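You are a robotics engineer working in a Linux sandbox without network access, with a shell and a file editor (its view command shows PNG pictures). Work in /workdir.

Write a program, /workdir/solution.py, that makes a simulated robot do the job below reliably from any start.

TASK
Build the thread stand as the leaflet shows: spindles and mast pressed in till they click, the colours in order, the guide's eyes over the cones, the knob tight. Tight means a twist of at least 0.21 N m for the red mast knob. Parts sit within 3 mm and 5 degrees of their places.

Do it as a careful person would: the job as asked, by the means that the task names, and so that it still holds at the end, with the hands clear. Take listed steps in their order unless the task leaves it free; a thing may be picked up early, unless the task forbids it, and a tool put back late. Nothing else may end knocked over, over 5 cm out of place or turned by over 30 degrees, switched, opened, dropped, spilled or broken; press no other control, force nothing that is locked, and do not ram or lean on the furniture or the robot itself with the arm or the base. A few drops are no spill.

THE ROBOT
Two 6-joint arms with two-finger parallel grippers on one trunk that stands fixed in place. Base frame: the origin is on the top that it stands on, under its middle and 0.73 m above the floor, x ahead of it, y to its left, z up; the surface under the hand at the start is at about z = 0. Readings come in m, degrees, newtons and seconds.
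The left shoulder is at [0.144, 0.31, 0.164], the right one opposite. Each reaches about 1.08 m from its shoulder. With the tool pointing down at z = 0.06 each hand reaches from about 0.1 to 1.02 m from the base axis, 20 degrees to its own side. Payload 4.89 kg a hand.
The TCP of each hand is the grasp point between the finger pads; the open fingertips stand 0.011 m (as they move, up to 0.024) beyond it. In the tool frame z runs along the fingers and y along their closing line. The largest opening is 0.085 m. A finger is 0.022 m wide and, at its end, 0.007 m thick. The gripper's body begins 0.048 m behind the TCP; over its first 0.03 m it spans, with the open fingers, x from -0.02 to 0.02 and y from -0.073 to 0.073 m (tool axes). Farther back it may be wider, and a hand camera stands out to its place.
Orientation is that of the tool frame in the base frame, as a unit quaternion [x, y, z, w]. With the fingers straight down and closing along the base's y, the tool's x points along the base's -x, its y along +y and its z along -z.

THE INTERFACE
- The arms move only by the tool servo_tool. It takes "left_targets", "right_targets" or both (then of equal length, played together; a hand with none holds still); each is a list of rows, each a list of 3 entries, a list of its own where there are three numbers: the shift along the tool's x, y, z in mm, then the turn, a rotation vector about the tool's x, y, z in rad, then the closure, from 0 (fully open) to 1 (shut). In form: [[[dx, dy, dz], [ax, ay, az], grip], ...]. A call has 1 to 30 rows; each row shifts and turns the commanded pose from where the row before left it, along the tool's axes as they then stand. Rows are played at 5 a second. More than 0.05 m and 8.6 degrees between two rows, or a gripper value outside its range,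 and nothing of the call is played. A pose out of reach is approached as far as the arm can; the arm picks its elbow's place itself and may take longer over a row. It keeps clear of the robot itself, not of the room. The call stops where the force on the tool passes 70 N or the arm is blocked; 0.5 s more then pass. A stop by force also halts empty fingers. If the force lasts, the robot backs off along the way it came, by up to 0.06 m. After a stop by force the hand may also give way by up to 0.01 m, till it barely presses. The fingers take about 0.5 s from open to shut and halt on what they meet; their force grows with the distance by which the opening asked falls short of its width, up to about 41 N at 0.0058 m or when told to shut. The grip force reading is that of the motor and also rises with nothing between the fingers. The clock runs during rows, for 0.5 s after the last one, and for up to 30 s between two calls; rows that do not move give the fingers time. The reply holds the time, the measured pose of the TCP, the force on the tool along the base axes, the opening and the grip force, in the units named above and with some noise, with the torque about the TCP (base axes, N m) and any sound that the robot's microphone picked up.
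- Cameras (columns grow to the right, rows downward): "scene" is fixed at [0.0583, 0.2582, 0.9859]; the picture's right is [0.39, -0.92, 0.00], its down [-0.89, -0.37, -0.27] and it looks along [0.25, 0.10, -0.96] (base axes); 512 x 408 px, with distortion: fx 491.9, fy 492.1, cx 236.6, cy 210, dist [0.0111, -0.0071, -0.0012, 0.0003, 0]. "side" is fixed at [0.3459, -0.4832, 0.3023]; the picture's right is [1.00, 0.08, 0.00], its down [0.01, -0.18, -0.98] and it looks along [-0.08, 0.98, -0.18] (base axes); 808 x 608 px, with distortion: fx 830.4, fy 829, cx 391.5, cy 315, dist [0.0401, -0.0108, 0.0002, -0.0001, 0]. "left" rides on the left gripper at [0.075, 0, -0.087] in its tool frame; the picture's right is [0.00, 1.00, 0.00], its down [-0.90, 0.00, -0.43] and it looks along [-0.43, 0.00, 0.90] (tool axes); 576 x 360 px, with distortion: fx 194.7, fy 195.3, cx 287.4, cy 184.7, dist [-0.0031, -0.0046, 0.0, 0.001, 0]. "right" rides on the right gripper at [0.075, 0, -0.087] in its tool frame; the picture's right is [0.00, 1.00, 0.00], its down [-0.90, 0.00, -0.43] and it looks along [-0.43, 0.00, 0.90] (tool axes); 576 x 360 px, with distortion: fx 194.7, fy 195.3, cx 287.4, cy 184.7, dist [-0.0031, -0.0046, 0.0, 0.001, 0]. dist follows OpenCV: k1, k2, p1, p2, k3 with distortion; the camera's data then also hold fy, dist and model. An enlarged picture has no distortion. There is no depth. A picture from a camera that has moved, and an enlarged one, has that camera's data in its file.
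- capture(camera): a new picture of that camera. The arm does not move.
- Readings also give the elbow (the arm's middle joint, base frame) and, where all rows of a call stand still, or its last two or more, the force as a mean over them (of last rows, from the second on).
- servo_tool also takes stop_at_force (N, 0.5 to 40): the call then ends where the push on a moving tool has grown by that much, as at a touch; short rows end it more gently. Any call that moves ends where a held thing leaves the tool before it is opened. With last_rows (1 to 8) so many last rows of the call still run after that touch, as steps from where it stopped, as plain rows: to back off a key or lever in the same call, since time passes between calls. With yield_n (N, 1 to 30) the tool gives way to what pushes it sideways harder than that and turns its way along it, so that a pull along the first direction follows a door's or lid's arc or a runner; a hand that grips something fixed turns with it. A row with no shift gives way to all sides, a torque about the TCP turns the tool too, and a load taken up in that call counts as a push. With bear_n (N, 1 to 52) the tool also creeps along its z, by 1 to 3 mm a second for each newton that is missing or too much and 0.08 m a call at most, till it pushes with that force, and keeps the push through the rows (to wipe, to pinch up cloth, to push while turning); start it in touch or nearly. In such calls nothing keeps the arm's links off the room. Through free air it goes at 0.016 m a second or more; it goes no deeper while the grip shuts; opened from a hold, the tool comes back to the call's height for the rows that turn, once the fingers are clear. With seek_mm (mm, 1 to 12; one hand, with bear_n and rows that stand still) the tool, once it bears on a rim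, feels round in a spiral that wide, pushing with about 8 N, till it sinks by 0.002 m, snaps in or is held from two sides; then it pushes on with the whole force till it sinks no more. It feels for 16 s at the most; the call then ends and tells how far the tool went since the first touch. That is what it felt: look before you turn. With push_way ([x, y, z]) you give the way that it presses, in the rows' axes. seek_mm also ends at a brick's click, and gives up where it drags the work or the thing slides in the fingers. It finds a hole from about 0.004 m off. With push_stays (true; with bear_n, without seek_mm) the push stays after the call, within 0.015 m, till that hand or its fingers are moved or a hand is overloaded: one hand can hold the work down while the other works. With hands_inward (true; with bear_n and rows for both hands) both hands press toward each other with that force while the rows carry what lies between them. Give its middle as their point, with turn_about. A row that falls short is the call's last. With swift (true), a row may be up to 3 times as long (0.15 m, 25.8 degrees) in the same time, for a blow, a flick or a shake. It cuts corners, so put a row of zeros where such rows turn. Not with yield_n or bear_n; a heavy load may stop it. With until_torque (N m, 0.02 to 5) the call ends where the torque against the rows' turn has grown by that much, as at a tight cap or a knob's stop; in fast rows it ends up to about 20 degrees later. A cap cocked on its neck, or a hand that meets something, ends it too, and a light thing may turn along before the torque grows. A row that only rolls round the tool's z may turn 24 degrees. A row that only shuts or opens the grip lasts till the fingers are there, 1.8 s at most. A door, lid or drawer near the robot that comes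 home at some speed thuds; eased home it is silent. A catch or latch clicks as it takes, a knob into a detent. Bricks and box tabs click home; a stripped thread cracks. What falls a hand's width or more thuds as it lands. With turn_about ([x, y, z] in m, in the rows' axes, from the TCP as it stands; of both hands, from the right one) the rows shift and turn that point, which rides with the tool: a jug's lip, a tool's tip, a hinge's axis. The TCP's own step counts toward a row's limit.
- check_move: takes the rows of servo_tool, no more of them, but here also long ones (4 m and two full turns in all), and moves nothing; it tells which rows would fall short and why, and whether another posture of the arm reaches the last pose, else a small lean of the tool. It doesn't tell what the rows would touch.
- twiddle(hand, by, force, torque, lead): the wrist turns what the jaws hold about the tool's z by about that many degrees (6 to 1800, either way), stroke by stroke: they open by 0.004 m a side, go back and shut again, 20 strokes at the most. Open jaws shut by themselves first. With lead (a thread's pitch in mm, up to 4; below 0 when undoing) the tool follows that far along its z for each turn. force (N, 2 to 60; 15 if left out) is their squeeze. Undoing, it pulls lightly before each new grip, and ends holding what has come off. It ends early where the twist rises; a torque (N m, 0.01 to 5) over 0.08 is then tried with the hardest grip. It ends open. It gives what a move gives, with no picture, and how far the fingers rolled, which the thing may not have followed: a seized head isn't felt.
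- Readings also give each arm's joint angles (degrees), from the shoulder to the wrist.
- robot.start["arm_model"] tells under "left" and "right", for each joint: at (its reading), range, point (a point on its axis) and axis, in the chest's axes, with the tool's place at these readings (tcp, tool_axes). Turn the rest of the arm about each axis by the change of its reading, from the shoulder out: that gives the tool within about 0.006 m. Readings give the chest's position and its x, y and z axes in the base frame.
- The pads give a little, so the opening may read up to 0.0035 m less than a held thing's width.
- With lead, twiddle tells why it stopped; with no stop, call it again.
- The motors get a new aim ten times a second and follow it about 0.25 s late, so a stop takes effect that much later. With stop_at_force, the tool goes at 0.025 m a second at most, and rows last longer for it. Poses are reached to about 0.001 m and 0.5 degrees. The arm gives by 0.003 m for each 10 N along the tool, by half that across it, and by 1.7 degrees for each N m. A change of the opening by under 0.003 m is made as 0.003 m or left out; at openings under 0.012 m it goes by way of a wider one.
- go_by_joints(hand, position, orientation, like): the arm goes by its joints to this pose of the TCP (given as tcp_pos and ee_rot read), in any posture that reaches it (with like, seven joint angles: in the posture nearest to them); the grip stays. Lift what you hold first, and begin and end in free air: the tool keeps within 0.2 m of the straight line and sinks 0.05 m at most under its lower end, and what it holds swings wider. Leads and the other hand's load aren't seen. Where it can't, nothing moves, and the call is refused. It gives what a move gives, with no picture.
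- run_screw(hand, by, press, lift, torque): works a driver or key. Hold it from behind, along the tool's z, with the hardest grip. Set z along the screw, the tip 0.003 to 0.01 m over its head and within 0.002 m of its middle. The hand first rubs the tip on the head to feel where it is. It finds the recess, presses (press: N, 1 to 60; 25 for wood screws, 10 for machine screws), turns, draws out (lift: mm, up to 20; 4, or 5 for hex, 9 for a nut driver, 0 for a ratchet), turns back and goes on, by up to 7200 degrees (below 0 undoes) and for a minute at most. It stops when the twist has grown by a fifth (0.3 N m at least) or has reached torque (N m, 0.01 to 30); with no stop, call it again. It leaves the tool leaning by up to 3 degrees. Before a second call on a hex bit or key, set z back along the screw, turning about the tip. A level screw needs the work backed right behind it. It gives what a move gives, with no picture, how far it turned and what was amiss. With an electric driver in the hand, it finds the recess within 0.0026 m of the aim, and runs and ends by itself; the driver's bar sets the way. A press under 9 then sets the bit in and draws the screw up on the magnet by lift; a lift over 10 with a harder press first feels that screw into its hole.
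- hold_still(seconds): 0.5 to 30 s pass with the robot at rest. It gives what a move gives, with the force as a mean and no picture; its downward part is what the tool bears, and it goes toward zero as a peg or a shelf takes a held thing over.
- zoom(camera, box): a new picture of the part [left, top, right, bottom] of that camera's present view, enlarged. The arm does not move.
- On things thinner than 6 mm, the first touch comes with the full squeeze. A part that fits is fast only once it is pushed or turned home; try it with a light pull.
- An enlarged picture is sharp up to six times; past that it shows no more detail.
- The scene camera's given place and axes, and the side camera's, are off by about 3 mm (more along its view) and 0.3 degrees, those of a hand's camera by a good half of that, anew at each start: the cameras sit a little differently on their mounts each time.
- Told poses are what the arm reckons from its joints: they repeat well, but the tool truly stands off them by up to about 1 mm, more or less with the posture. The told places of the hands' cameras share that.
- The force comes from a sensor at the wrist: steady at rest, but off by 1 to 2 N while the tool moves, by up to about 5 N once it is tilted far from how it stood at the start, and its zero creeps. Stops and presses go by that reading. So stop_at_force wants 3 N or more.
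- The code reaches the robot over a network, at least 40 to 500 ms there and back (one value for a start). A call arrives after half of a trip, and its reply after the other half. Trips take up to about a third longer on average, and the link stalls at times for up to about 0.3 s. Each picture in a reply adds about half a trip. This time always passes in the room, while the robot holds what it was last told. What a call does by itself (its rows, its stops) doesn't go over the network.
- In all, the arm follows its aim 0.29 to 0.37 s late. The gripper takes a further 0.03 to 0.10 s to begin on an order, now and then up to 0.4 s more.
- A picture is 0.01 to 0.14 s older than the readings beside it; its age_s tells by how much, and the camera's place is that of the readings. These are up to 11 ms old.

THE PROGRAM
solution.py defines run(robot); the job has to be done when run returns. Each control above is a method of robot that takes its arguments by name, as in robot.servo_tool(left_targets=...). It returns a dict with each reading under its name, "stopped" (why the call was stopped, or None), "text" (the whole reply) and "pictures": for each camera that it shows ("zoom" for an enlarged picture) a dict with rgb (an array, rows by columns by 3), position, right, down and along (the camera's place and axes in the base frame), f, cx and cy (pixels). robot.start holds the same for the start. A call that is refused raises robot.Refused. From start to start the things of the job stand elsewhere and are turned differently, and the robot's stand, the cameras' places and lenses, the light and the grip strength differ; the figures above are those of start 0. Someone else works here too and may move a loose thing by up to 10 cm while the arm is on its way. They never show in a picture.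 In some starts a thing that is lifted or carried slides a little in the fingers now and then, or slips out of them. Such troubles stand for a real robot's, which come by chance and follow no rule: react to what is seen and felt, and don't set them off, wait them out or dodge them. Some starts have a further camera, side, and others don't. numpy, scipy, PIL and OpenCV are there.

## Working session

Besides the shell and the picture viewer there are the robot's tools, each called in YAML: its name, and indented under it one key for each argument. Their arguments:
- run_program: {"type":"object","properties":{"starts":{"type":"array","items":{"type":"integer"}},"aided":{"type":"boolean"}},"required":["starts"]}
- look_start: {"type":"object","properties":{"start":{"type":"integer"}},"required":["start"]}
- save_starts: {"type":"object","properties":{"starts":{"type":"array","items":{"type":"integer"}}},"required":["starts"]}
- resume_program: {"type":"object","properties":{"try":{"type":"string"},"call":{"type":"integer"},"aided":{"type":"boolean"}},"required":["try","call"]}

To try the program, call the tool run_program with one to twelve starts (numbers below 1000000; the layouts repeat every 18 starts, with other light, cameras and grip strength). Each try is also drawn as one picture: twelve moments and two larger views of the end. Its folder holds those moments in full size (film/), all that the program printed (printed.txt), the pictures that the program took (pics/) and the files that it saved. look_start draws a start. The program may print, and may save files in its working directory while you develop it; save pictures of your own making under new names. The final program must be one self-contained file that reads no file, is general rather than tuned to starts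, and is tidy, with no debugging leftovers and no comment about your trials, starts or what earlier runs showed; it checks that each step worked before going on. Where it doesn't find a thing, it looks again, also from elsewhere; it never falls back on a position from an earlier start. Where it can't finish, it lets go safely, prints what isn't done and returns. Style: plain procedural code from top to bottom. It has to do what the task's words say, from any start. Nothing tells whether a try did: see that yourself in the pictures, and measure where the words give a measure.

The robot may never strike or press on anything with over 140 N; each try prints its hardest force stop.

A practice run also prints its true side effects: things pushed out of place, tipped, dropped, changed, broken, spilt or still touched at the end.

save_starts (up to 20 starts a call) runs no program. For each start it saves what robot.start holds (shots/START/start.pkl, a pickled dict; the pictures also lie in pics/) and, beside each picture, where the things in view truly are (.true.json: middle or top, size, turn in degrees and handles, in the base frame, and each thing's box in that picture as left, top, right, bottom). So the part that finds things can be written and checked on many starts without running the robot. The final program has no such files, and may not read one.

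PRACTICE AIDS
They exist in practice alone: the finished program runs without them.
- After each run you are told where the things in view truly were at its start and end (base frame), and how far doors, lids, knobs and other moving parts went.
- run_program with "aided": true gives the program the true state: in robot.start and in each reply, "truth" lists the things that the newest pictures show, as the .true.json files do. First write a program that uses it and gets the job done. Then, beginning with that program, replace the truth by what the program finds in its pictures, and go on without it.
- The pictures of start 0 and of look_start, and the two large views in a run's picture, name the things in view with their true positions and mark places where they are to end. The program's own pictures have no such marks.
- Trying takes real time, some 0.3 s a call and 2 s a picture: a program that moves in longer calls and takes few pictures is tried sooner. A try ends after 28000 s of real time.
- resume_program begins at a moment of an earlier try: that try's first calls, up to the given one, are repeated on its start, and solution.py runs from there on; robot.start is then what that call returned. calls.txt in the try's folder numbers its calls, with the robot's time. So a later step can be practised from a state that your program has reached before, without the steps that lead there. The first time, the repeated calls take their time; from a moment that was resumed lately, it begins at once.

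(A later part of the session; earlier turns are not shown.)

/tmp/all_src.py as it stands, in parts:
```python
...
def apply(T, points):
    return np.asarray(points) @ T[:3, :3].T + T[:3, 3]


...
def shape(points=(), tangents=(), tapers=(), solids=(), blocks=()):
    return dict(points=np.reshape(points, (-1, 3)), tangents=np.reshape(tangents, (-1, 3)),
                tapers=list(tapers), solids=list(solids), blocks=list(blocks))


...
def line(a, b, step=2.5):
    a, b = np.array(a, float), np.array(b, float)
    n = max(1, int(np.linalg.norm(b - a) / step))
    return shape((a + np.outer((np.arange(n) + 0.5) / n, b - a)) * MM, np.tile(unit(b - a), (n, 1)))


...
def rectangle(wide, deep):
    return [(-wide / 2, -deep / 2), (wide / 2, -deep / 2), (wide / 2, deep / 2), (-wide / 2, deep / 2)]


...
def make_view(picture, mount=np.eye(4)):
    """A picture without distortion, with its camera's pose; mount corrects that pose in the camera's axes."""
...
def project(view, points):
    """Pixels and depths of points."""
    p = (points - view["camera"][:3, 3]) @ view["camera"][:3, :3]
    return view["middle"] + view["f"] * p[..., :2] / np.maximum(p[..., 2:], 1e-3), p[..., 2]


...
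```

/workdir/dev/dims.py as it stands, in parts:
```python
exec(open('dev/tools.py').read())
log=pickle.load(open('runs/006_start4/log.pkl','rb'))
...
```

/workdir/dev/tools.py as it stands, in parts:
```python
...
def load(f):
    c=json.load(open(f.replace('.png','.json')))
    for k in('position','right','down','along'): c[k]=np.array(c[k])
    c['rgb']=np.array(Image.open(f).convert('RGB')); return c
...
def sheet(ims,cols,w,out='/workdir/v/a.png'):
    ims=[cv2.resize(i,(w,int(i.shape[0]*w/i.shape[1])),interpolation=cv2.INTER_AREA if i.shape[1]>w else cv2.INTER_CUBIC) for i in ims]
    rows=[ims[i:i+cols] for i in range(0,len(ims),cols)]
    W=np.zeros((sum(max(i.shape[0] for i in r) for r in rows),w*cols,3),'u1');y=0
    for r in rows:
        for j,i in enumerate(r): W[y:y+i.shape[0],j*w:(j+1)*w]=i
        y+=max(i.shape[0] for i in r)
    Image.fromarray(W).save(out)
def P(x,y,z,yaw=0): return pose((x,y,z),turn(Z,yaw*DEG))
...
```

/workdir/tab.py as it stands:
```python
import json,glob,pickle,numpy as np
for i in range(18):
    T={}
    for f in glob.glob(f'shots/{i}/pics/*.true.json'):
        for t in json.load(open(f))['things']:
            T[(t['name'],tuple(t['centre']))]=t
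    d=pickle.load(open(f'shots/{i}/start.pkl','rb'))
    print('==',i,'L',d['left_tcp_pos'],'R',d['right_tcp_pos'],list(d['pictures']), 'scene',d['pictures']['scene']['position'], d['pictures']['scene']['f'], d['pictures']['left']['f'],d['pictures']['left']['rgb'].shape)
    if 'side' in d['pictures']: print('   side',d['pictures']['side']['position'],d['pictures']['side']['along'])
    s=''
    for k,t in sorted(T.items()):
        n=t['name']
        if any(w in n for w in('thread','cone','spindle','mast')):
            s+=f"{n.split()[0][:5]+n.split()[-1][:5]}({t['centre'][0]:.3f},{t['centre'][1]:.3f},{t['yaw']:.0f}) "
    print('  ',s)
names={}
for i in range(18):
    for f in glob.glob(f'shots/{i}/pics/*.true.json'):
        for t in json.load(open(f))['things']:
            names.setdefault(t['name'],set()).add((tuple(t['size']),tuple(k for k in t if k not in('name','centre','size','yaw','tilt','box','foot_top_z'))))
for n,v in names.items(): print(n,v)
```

```bash
cd /workdir && python3 tab.py | cut -c1-260 | head -60; ls v | head -50
```

```text
== 0 L [0.3275, 0.4549, 0.3173] R [0.4662, 0.0874, 0.2518] ['scene', 'right', 'left', 'side'] scene [0.0583 0.2582 0.9859] 491.9 194.7 (360, 576, 3)
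   side [ 0.3459 -0.4832  0.3023] [-0.0772  0.9805 -0.1807]
   blackholde(0.188,0.146,24) blackholde(0.305,0.145,-95) blackholde(0.432,0.248,-164) creamcone(0.190,0.036,170) pinkcone(0.484,0.092,87) redknob(0.291,0.634,-128) spindblock(0.256,0.522,-88) squarmast(0.334,0.525,-88) steelspind(0.181,0.520,-88) steelspind(0
== 1 L [0.3249, 0.3468, 0.2738] R [0.4732, 0.0337, 0.2875] ['scene', 'right', 'left', 'side'] scene [0.1546 0.0654 1.0369] 420.1 194.7 (360, 576, 3)
   side [-0.0409 -0.6154  0.4682] [ 0.2894  0.8706 -0.3978]
   blackholde(0.112,0.140,179) blackholde(0.260,-0.054,3) blackholde(0.387,0.070,-67) creamcone(0.243,0.025,112) pinkcone(0.411,-0.100,-141) redknob(0.343,0.444,-12) spindblock(0.324,0.368,-92) squarmast(0.402,0.366,-92) steelspind(0.249,0.371,-92) steelspind(
== 2 L [0.4173, 0.4441, 0.3098] R [0.4715, 0.055, 0.2471] ['scene', 'right', 'left', 'side'] scene [0.0995 0.1723 1.0469] 531.5 194.7 (360, 576, 3)
   side [ 0.0775 -0.6076  0.4225] [ 0.3058  0.8993 -0.3127]
   blackholde(0.163,0.301,-111) blackholde(0.307,0.030,-79) blackholde(0.461,0.101,-78) creamcone(0.122,0.090,-78) pinkcone(0.470,-0.005,168) redknob(0.474,0.505,108) spindblock(0.272,0.414,-98) squarmast(0.349,0.402,-98) steelspind(0.198,0.425,-98) steelspind
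== 3 L [0.3508, 0.527, 0.267] R [0.3834, 0.0635, 0.3315] ['scene', 'right', 'left', 'side'] scene [-0.1125  0.0466  0.8474] 264.4 194.7 (360, 576, 3)
   side [ 0.2106 -0.4969  0.5345] [-0.063   0.8896 -0.4525]
   blackholde(0.164,0.177,70) blackholde(0.353,0.183,-99) blackholde(0.468,0.088,-178) creamcone(0.261,0.151,-134) pinkcone(0.442,0.207,-60) redknob(0.407,0.625,83) spindblock(0.330,0.553,-94) squarmast(0.407,0.547,-94) steelspind(0.255,0.558,-94) steelspind(0
== 4 L [0.3241, 0.4585, 0.323] R [0.4654, 0.0932, 0.2739] ['scene', 'right', 'left', 'side'] scene [ 0.0199 -0.0311  0.9942] 455.9 194.7 (360, 576, 3)
   side [ 0.1804 -0.6228  0.4085] [ 0.1302  0.9451 -0.2996]
   blackholde(0.174,0.047,161) blackholde(0.192,0.207,-10) blackholde(0.415,-0.014,74) creamcone(0.354,0.096,-21) pinkcone(0.446,0.091,-19) redknob(0.203,0.294,-3) spindblock(0.369,0.443,-85) squarmast(0.446,0.450,-85) steelspind(0.294,0.436,-85) steelspind(0.
== 5 L [0.3076, 0.4689, 0.2723] R [0.3853, 0.0479, 0.3208] ['scene', 'right', 'left', 'side'] scene [0.0608 0.1532 1.0454] 586.8 194.7 (360, 576, 3)
   side [ 0.2508 -0.5989  0.4079] [-0.0595  0.9518 -0.301 ]
   blackholde(0.095,0.163,-135) blackholde(0.359,0.035,-85) blackholde(0.451,0.120,-142) creamcone(0.289,0.134,66) pinkcone(0.471,0.025,143) redknob(0.486,0.489,174) spindblock(0.315,0.457,-117) squarmast(0.385,0.422,-117) steelspind(0.248,0.490,-117) steelspi
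== 6 L [0.3501, 0.4384, 0.3086] R [0.468, 0.0783, 0.2725] ['scene', 'right', 'left', 'side'] scene [0.0544 0.1187 1.0499] 388.4 194.7 (360, 576, 3)
   side [ 0.1826 -0.9398  0.5684] [ 0.0083  0.9412 -0.3378]
   blackholde(0.220,0.100,112) blackholde(0.312,0.044,-101) blackholde(0.422,0.099,91) creamcone(0.262,-0.032,91) pinkcone(0.457,-0.042,-121) redknob(0.402,0.523,57) spindblock(0.341,0.412,-78) squarmast(0.417,0.429,-78) steelspind(0.268,0.396,-78) steelspind(
== 7 L [0.3164, 0.4637, 0.2751] R [0.3848, 0.0511, 0.3444] ['scene', 'right', 'left', 'side'] scene [0.0565 0.1222 1.0786] 333.8 194.7 (360, 576, 3)
   side [ 0.6075 -0.5297  0.4804] [-0.3611  0.8405 -0.404 ]
   blackholde(0.253,0.074,-124) blackholde(0.356,0.020,173) blackholde(0.454,0.124,-109) creamcone(0.280,-0.038,89) pinkcone(0.494,-0.035,-159) redknob(0.290,0.382,-148) spindblock(0.310,0.473,-95) squarmast(0.387,0.466,-95) steelspind(0.235,0.480,-95) steelsp
== 8 L [0.4408, 0.5701, 0.2429] R [0.4747, 0.0163, 0.2496] ['scene', 'right', 'left', 'side'] scene [0.1022 0.1708 1.0377] 586.8 194.7 (360, 576, 3)
   side [ 0.644  -0.7942  0.6067] [-0.2593  0.8655 -0.4286]
   blackholde(0.052,0.225,137) blackholde(0.208,0.359,96) blackholde(0.462,0.079,147) creamcone(0.259,0.149,7) pinkcone(0.370,0.128,-14) redknob(0.447,0.596,-6) squarmast(0.311,0.564,-94) steelspind(0.158,0.575,-94) steelspind(0.208,0.571,-94) steelspind(0.258
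== 9 L [0.265, 0.3936, 0.3119] R [0.467, 0.0854, 0.3032] ['scene', 'right', 'left', 'side'] scene [-0.0517  0.0813  1.0242] 463.0 194.7 (360, 576, 3)
   side [ 0.5771 -0.5326  0.5349] [-0.4433  0.7518 -0.4882]
   blackholde(0.109,0.201,153) blackholde(0.114,0.078,11) blackholde(0.396,0.062,-157) creamcone(0.274,-0.009,155) pinkcone(0.465,-0.067,50) redknob(0.083,0.283,112) spindblock(0.308,0.418,-71) squarmast(0.382,0.444,-71) steelspind(0.237,0.393,-71) steelspind(
== 10 L [0.3415, 0.4452, 0.3437] R [0.4709, 0.0549, 0.2584] ['scene', 'right', 'left', 'side'] scene [-0.0612 -0.082   1.2757] 586.8 194.7 (360, 576, 3)
   side [ 0.7215 -0.8617  0.4732] [-0.38    0.8826 -0.2767]
   blackholde(0.169,0.061,77) blackholde(0.420,-0.004,-82) blackholde(0.420,0.169,124) creamcone(0.185,-0.031,48) pinkcone(0.544,-0.006,-157) redknob(0.208,0.444,-42) spindblock(0.351,0.470,-92) squarmast(0.429,0.467,-92) steelspind(0.276,0.473,-92) steelspind
== 11 L [0.3699, 0.4219, 0.2628] R [0.3859, 0.0423, 0.3112] ['scene', 'right', 'left', 'side'] scene [-0.0187  0.0343  1.0271] 572.6 194.7 (360, 576, 3)
   side [ 0.1151 -0.6029  0.4384] [ 0.2589  0.9163 -0.3055]
   blackholde(0.126,0.152,175) blackholde(0.149,0.260,-108) blackholde(0.451,0.084,-105) creamcone(0.188,0.076,81) pinkcone(0.482,-0.018,-138) redknob(0.457,0.543,-69) spindblock(0.365,0.446,-100) squarmast(0.442,0.432,-100) steelspind(0.291,0.460,-100) steels
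== 12 L [0.3539, 0.4353, 0.2714] R [0.4736, 0.0312, 0.2567] ['scene', 'right', 'left', 'side'] scene [ 0.0265 -0.0921  0.9529] 534.0 194.7 (360, 576, 3)
   side [ 0.059  -0.5908  0.4402] [ 0.333   0.8789 -0.3416]
   blackholde(0.173,0.030,-102) blackholde(0.178,0.261,-1) blackholde(0.457,0.108,59) creamcone(0.327,-0.003,-59) pinkcone(0.432,-0.027,-40) redknob(0.419,0.438,-90) spindblock(0.277,0.429,-101) squarmast(0.354,0.415,-101) steelspind(0.203,0.443,-101) steelspi
== 13 L [0.35, 0.439, 0.3237] R [0.3857, 0.0474, 0.3081] ['scene', 'right', 'left', 'side'] scene [-0.0699 -0.0204  1.0099] 586.8 194.7 (360, 576, 3)
   side [ 0.4605 -0.6187  0.3718] [-0.2008  0.9427 -0.2665]
   blackholde(0.293,0.080,-58) blackholde(0.347,-0.017,-8) blackholde(0.395,0.095,-98) creamcone(0.161,0.019,34) pinkcone(0.512,-0.030,-98) redknob(0.470,0.459,92) spindblock(0.273,0.479,-105) squarmast(0.348,0.459,-105) steelspind(0.200,0.498,-105) steelspind
== 14 L [0.4131, 0.4719, 0.3366] R [0.4652, 0.0921, 0.2689] ['scene', 'right', 'left', 'side'] scene [0.101  0.17   0.9799] 562.7 194.7 (360, 576, 3)
   side [ 0.1776 -0.4158  0.4452] [ 0.1884  0.9124 -0.3635]
   blackholde(0.220,0.224,-101) blackholde(0.311,0.295,-99) blackholde(0.471,0.152,3) creamcone(0.131,0.196,45) pinkcone(0.291,0.098,-124) redknob(0.460,0.670,116) squarmast(0.399,0.561,-91) steelspind(0.246,0.563,-91) steelspind(0.296,0.563,-91) steelspind(0.
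== 15 L [0.3306, 0.3407, 0.2963] R [0.4749, 0.008, 0.2919] ['scene', 'right', 'left', 'side'] scene [0.0386 0.1313 1.0069] 546.3 194.7 (360, 576, 3)
   side [ 0.2746 -0.6455  0.4296] [-0.0749  0.9392 -0.335 ]
   blackholde(0.209,-0.009,61) blackholde(0.306,0.172,88) blackholde(0.322,0.047,39) creamcone(0.113,-0.006,-56) pinkcone(0.426,-0.021,-147) redknob(0.182,0.413,-100) spindblock(0.340,0.386,-88) squarmast(0.417,0.389,-88) steelspind(0.265,0.383,-88) steelspind
== 16 L [0.2852, 0.3793, 0.277] R [0.4728, 0.0362, 0.3062] ['scene', 'right', 'left', 'side'] scene [ 0.0161 -0.1652  1.0089] 527.9 194.7 (360, 576, 3)
   side [ 0.3193 -0.6697  0.5216] [-0.0946  0.908  -0.4082]
   blackholde(0.097,0.065,-55) blackholde(0.269,0.002,-114) blackholde(0.399,0.070,104) creamcone(0.112,-0.095,-61) pinkcone(0.398,-0.034,-163) redknob(0.034,0.257,-140) spindblock(0.293,0.371,-93) squarmast(0.371,0.367,-93) steelspind(0.218,0.375,-93) steelsp
== 17 L [0.3563, 0.4337, 0.3489] R [0.3843, 0.0566, 0.3124] ['scene', 'right', 'left', 'side'] scene [-0.0239  0.0609  1.0082] 534.5 194.7 (360, 576, 3)
   side [ 0.0739 -0.6072  0.4626] [ 0.3147  0.8898 -0.3305]
   blackholde(0.065,0.195,-176) blackholde(0.181,0.167,-13) blackholde(0.457,0.069,153) creamcone(0.261,0.030,-79) pinkcone(0.526,-0.038,-154) redknob(0.155,0.315,169) spindblock(0.311,0.473,-99) squarmast(0.388,0.461,-99) steelspind(0.237,0.484,-99) steelspin
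thread stand base {((0.21, 0.125, 0.042), ())}
black cone holder {((0.056, 0.056, 0.036), ())}
pink thread cone {((0.052, 0.052, 0.108), ())}
cream thread cone {((0.052, 0.052, 0.108), ())}
teal thread cone {((0.052, 0.052, 0.108), ())}
white thread guide {((0.154, 0.085, 0.018), ())}
a.png
leaf.png
scenes0.png
scenes1.png
```

View /workdir/v/leaf.png

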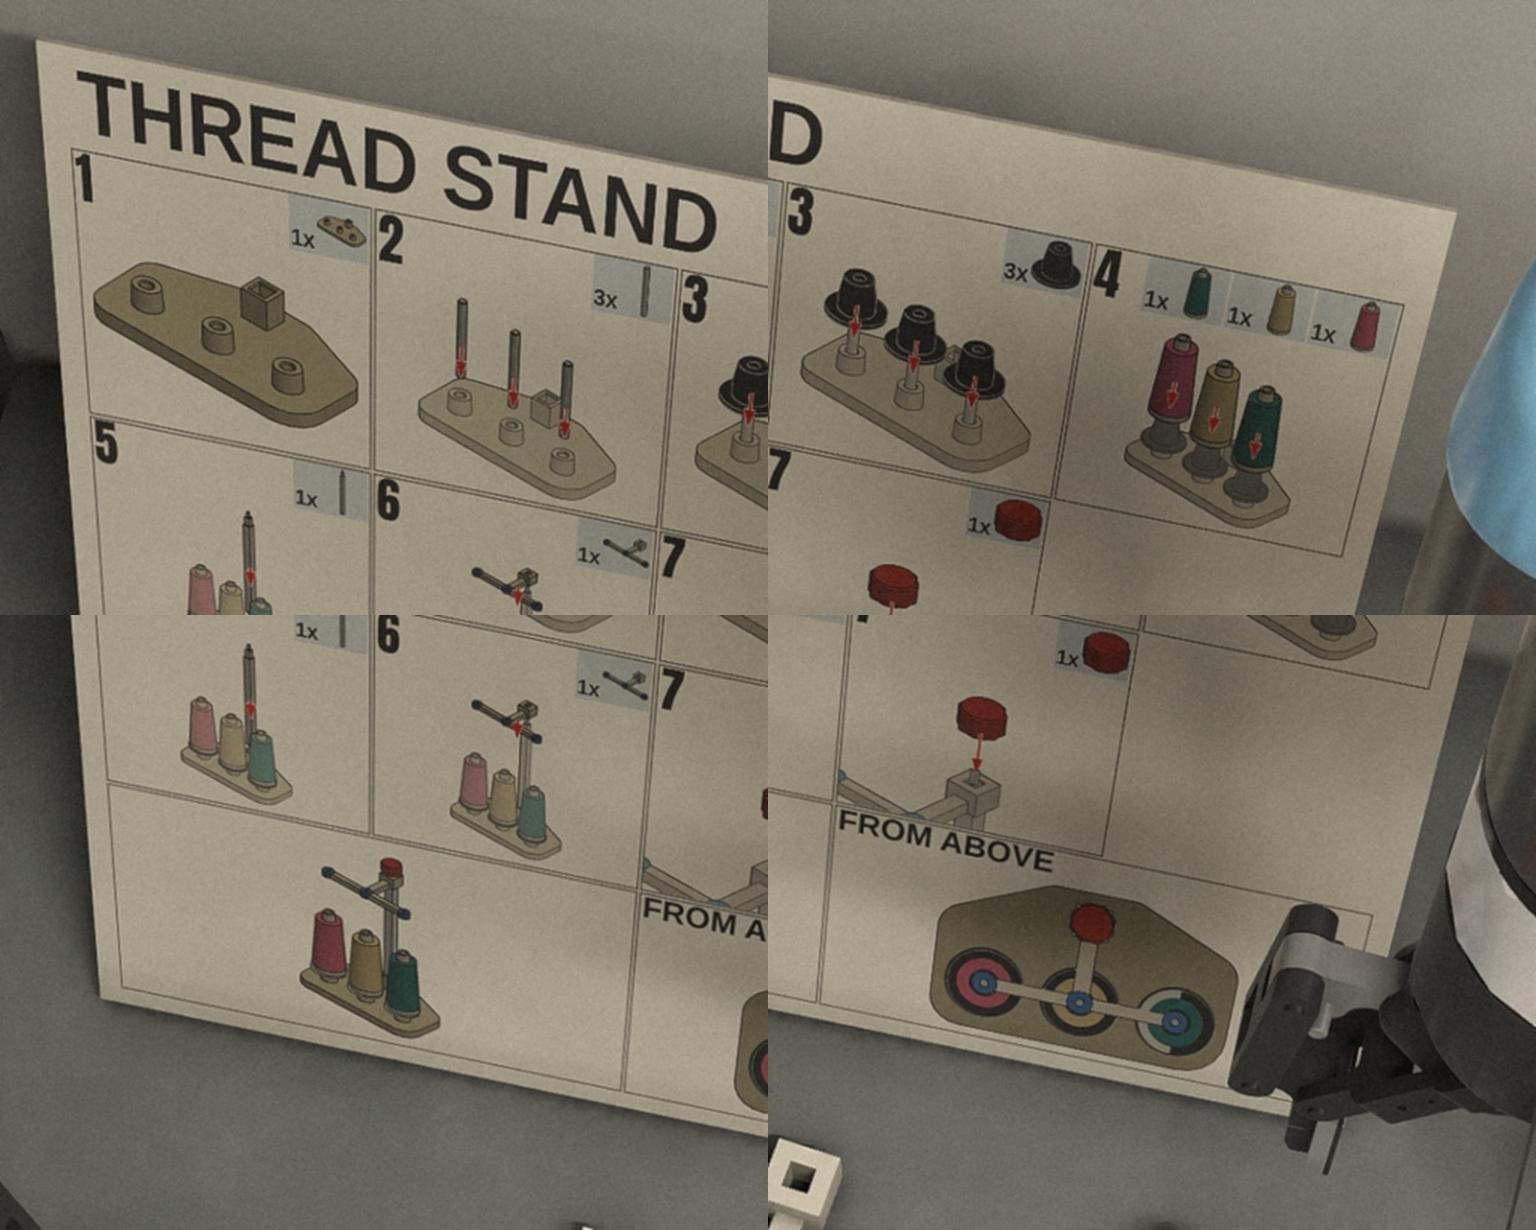

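View /workdir/start0/pics/000_side.png

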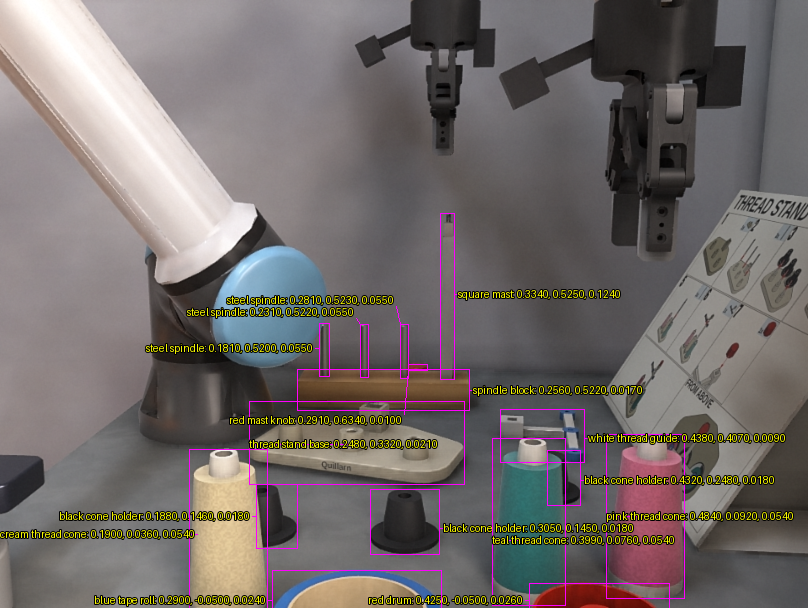

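```bash
cd /workdir && python3 - <<'E'
import json
d=json.load(open('shots/0/pics/000_side.true.json'))
d=d if isinstance(d,list) else d.get('things',d)
for t in d: print(t)
E
ls shots/0 shots/0/pics runs/007_start4; tail -15 runs/007_start4/printed.txt | cut -c1-250
```

```text
{'name': 'thread stand base', 'centre': [0.248, 0.332, 0.021], 'size': [0.21, 0.125, 0.042], 'yaw': -16.0, 'tilt': 0, 'foot_top_z': [0.0, 0.042], 'box': [249, 401, 464, 484]}
{'name': 'black cone holder', 'centre': [0.188, 0.146, 0.018], 'size': [0.056, 0.056, 0.036], 'yaw': 24.0, 'tilt': 0, 'foot_top_z': [0.0, 0.036], 'box': [256, 484, 297, 548]}
{'name': 'pink thread cone', 'centre': [0.484, 0.092, 0.054], 'size': [0.052, 0.052, 0.108], 'yaw': 87.0, 'tilt': 0, 'foot_top_z': [0.0, 0.108], 'box': [606, 434, 684, 598]}
{'name': 'black cone holder', 'centre': [0.305, 0.145, 0.018], 'size': [0.056, 0.056, 0.036], 'yaw': -95.0, 'tilt': 0, 'foot_top_z': [0.0, 0.036], 'box': [370, 489, 439, 554]}
{'name': 'cream thread cone', 'centre': [0.19, 0.036, 0.054], 'size': [0.052, 0.052, 0.108], 'yaw': 170.0, 'tilt': 0, 'foot_top_z': [0.0, 0.108], 'box': [189, 449, 267, 624]}
{'name': 'black cone holder', 'centre': [0.432, 0.248, 0.018], 'size': [0.056, 0.056, 0.036], 'yaw': -164.0, 'tilt': 0, 'foot_top_z': [0.0, 0.036], 'box': [547, 450, 580, 505]}
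{'name': 'teal thread cone', 'centre': [0.399, 0.076, 0.054], 'size': [0.052, 0.052, 0.108], 'yaw': 32.0, 'tilt': 0, 'foot_top_z': [0.0, 0.108], 'box': [492, 438, 565, 605]}
{'name': 'white thread guide', 'centre': [0.438, 0.407, 0.009], 'size': [0.154, 0.085, 0.018], 'yaw': 86.0, 'tilt': 0, 'foot_top_z': [0.0, 0.018], 'box': [500, 409, 584, 462]}
{'name': 'steel spindle', 'centre': [0.181, 0.52, 0.055], 'size': [0.01, 0.01, 0.09], 'yaw': -88.0, 'tilt': 0, 'foot_top_z': [0.01, 0.1], 'box': [319, 323, 329, 376]}
{'name': 'steel spindle', 'centre': [0.231, 0.522, 0.055], 'size': [0.01, 0.01, 0.09], 'yaw': -88.0, 'tilt': 0, 'foot_top_z': [0.01, 0.1], 'box': [360, 324, 368, 377]}
{'name': 'steel spindle', 'centre': [0.281, 0.523, 0.055], 'size': [0.01, 0.01, 0.09], 'yaw': -88.0, 'tilt': 0, 'foot_top_z': [0.01, 0.1], 'box': [400, 324, 408, 378]}
{'name': 'square mast', 'centre': [0.334, 0.525, 0.124], 'size': [0.014, 0.014, 0.228], 'yaw': -88.0, 'tilt': 0, 'foot_top_z': [0.01, 0.238], 'box': [440, 213, 454, 379]}
{'name': 'red mast knob', 'centre': [0.291, 0.634, 0.01], 'size': [0.031, 0.031, 0.02], 'yaw': -128.0, 'tilt': 0, 'foot_top_z': [0.0, 0.02], 'box': [408, 364, 427, 370]}
{'name': 'red drum', 'centre': [0.425, -0.05, 0.026], 'size': [0.086, 0.086, 0.052], 'yaw': -90.0, 'tilt': 0, 'foot_top_z': [0.0, 0.052], 'box': [529, 583, 669, 632]}
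{'name': 'spindle block', 'centre': [0.256, 0.522, 0.017], 'size': [0.06, 0.21, 0.034], 'yaw': -88.0, 'tilt': 0, 'foot_top_z': [0.0, 0.034], 'box': [297, 369, 469, 410]}
{'name': 'blue tape roll', 'centre': [0.29, -0.05, 0.024], 'size': [0.096, 0.096, 0.048], 'yaw': -90.0, 'tilt': 0, 'foot_top_z': [0.0, 0.048], 'box': [272, 570, 441, 631]}
runs/007_start4:
calls.txt
film
film.png
log.pkl
pics
printed.txt
solution.py

shots/0:
pics
start.pkl

shots/0/pics:
000_left.json
000_left.png
000_left.true.json
000_right.json
000_right.png
000_right.true.json
000_scene.json
000_scene.png
000_scene.true.json
000_side.json
000_side.png
000_side.true.json
lifted t84.3 p[0.395, 0.4449, 0.1569] F[0.1, 0.1, -0.9] M[0.0, 0.0, 0.0] w0.01 g32.2 
   weight [-0.07, 0.06, -0.98]
inhand [-0.88 -0.09  0.29] [ 0.04 -1.04  0.  ] [0.38 0.65]
locate base (305.9,254.5,-0.1) yaw -90.4 lean 0.1 -> (305.6,254.4,0.1) yaw -90.5 lean 0.0 [0.91 0.92]
hover t90.2 p[0.281, 0.1869, 0.1269] F[0.1, 0.0, 0.0] M[0.0, 0.0, 0.01] w0.0095 g32.0 
   err [ 0.06 -0.23  4.24]
bottom z 32.8 t91.6 p[0.2813, 0.187, 0.1213] F[0.5, 0.0, 1.1] M[-0.01, 0.04, 0.03] w0.0095 g31.6 ["stopped in row 4 (left hand): the force on the tool changed by as much as was asked; the commanded pose now lies on the row's line, as far along as the
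bottom z 10.0 t94.5 p[0.2826, 0.1864, 0.0985] F[-0.8, -0.2, 19.7] M[-0.05, -0.1, 0.01] w0.0095 g31.4 
bottom z 10.0 t95.7 p[0.2826, 0.1864, 0.0985] F[-0.7, -0.7, 19.5] M[0.02, -0.09, 0.02] w0.0095 g32.2 
opened t97.2 p[0.2826, 0.1864, 0.0984] F[0.1, 0.0, 0.2] M[0.02, 0.01, 0.03] w0.0296 g0.1 
   T thread stand base [0.305, 0.254, 0.021] -91.0 0 
   T steel spindle [0.281, 0.323, 0.061] -83.0 0 
   T steel spindle [0.281, 0.255, 0.061] -83.0 0 
   T steel spindle [0.236, 0.2, 0.04] -110.0 88 
   T spindle block [0.374, 0.451, 0.017] -90.0 0 
```

```bash
cd /workdir && cat > dev/leafs.py <<'E'
exec(open('dev/tools.py').read())
ims=[]
for s in range(18):
    L=None
    for c in ('scene','side','left','right'):
        d=json.load(open(f'shots/{s}/pics/000_{c}.true.json')); d=d if isinstance(d,list) else d['things']
        for t in d:
            if 'leaflet' in t['name'] and t['centre'][1]>0.1: L=t
    if L is None: print(s,'none'); continue
    if s<2: print(L)
    best=None
    u=np.linspace(.21,-.21,280); w=np.linspace(.2,0,134)
    U,W=np.meshgrid(u,w)
    pts=np.stack([-U,-.0965+W*.5,W*.866+.002],-1)
    T=P(L['centre'][0],L['centre'][1],0,L['yaw'])
    pts=apply(T,pts.reshape(-1,3))
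    row=[]
    for c in ('scene','left'):
        v=make_view(load(f'shots/{s}/pics/000_{c}.png')); px,dep=project(v,pts)
        im=cv2.remap(np.clip(v['image'],0,255).astype('u1'),px.reshape(134,280,2).astype('f4'),None,cv2.INTER_CUBIC)
        row.append(im)
    im=row[0].copy(); cv2.putText(im,str(s),(4,14),0,.5,(255,255,0),1); ims.append(im)
sheet(ims,5,280)
E
python3 dev/leafs.py
```

```text
0 none
{'name': 'thread stand leaflet', 'centre': [0.579, 0.2, 0.133], 'size': [0.42, 0.193, 0.265], 'yaw': -90.0, 'tilt': 0, 'foot_top_z': [0.0, 0.265], 'box': [245, 142, 597, 345]}
3 none
5 none
7 none
8 none
13 none
14 none
17 none
```

View /workdir/v/a.png

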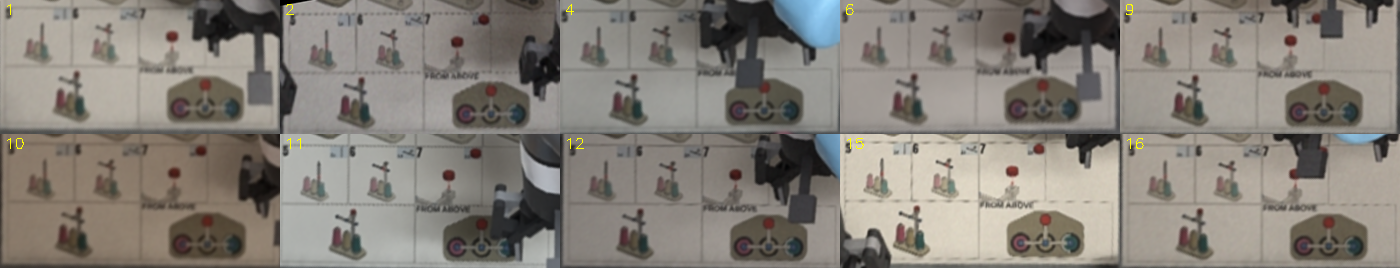

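```bash
cd /workdir && cat > dev/lay.py <<'E'
def layout(s):
    out=[]
    for c in ('scene','side','left','right'):
        try: d=json.load(open(f'/workdir/shots/{s}/pics/000_{c}.true.json'))
        except FileNotFoundError: continue
        for t in (d if isinstance(d,list) else d['things']):
            if not any(o['name']==t['name'] and o['centre']==t['centre'] for o in out): out.append(t)
    return out
E
cat > dev/plot.py <<'E'
exec(open('dev/tools.py').read()); exec(open('dev/lay.py').read())
ims=[];k=290
def px(p): return (int((.8-p[1])*k),int((.75-p[0])*k))
names=set()
for s in range(18):
    im=np.full((int(.85*k),int(1.15*k),3),255,'u1')
    for t in layout(s):
        names.add((t['name'],tuple(t['size'])))
        n=t['name'];c=t['centre'];w,d,h=t['size']
        col=(230,100,160) if 'pink' in n else (0,150,150) if 'teal' in n else (220,190,90) if 'cream' in n else (0,0,0) if 'holder' in n else (255,0,0) if 'red' in n else (0,0,255) if 'blue' in n else (130,90,30) if 'block' in n else (120,120,120)
        if abs(w-d)<1e-3 and 'mast' not in n or 'knob' in n: cv2.circle(im,px(c),max(1,int(w/2*k)),col,-1)
        else:
            T=P(*c,t['yaw']); q=apply(T,[(a*w/2,b*d/2,0) for a,b in((-1,-1),(1,-1),(1,1),(-1,1))])
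            cv2.polylines(im,[np.array([px(p) for p in q])],True,col,1)
            if 'base' in n and 'thread' in n: cv2.circle(im,px(apply(T,(0,.04,0))),3,(0,160,0),-1)
        if n=='red drum': y=c[1]+.75; cv2.line(im,px((-.1,y)),px((.75,y)),(0,0,0),2)
    cv2.circle(im,px((.06,.42)),int(.076*k),(100,100,100),-1);cv2.circle(im,px((.06,.42)),int(.22*k),(200,200,200),1);cv2.circle(im,px((0,0)),int(.056*k),(100,100,100),-1)
    cv2.putText(im,str(s),(4,14),0,.5,(0,0,0),1); cv2.rectangle(im,(0,0),im.shape[1::-1],(0,0,0),1); ims.append(im)
sheet(ims,5,ims[0].shape[1])
print(sorted(names))
E
python3 dev/plot.py; python3 -c "
import pickle;s=pickle.load(open('/workdir/shots/0/start.pkl','rb'));print(s['arm_model']['left']['range'],s['arm_model']['right']['range'])"
```

```text
[('black cone holder', (0.056, 0.056, 0.036)), ('blue tape roll', (0.096, 0.096, 0.048)), ('cream thread cone', (0.052, 0.052, 0.108)), ('pink thread cone', (0.052, 0.052, 0.108)), ('red drum', (0.086, 0.086, 0.052)), ('red mast knob', (0.031, 0.031, 0.02)), ('spindle block', (0.06, 0.21, 0.034)), ('square mast', (0.014, 0.014, 0.228)), ('steel spindle', (0.01, 0.01, 0.09)), ('teal thread cone', (0.052, 0.052, 0.108)), ('thread stand base', (0.21, 0.125, 0.042)), ('thread stand leaflet', (0.42, 0.193, 0.265)), ('white spacer', (0.024, 0.024, 0.008)), ('white thread guide', (0.154, 0.085, 0.018))]
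[[-170.0, 170.0], [-95.0, 112.0], [0.0, 0.0], [2.0, 164.0], [-66.0, 273.0], [-170.0, 170.0], [-175.0, 175.0]] [[-170.0, 170.0], [-95.0, 112.0], [0.0, 0.0], [2.0, 164.0], [-66.0, 273.0], [-170.0, 170.0], [-175.0, 175.0]]
```

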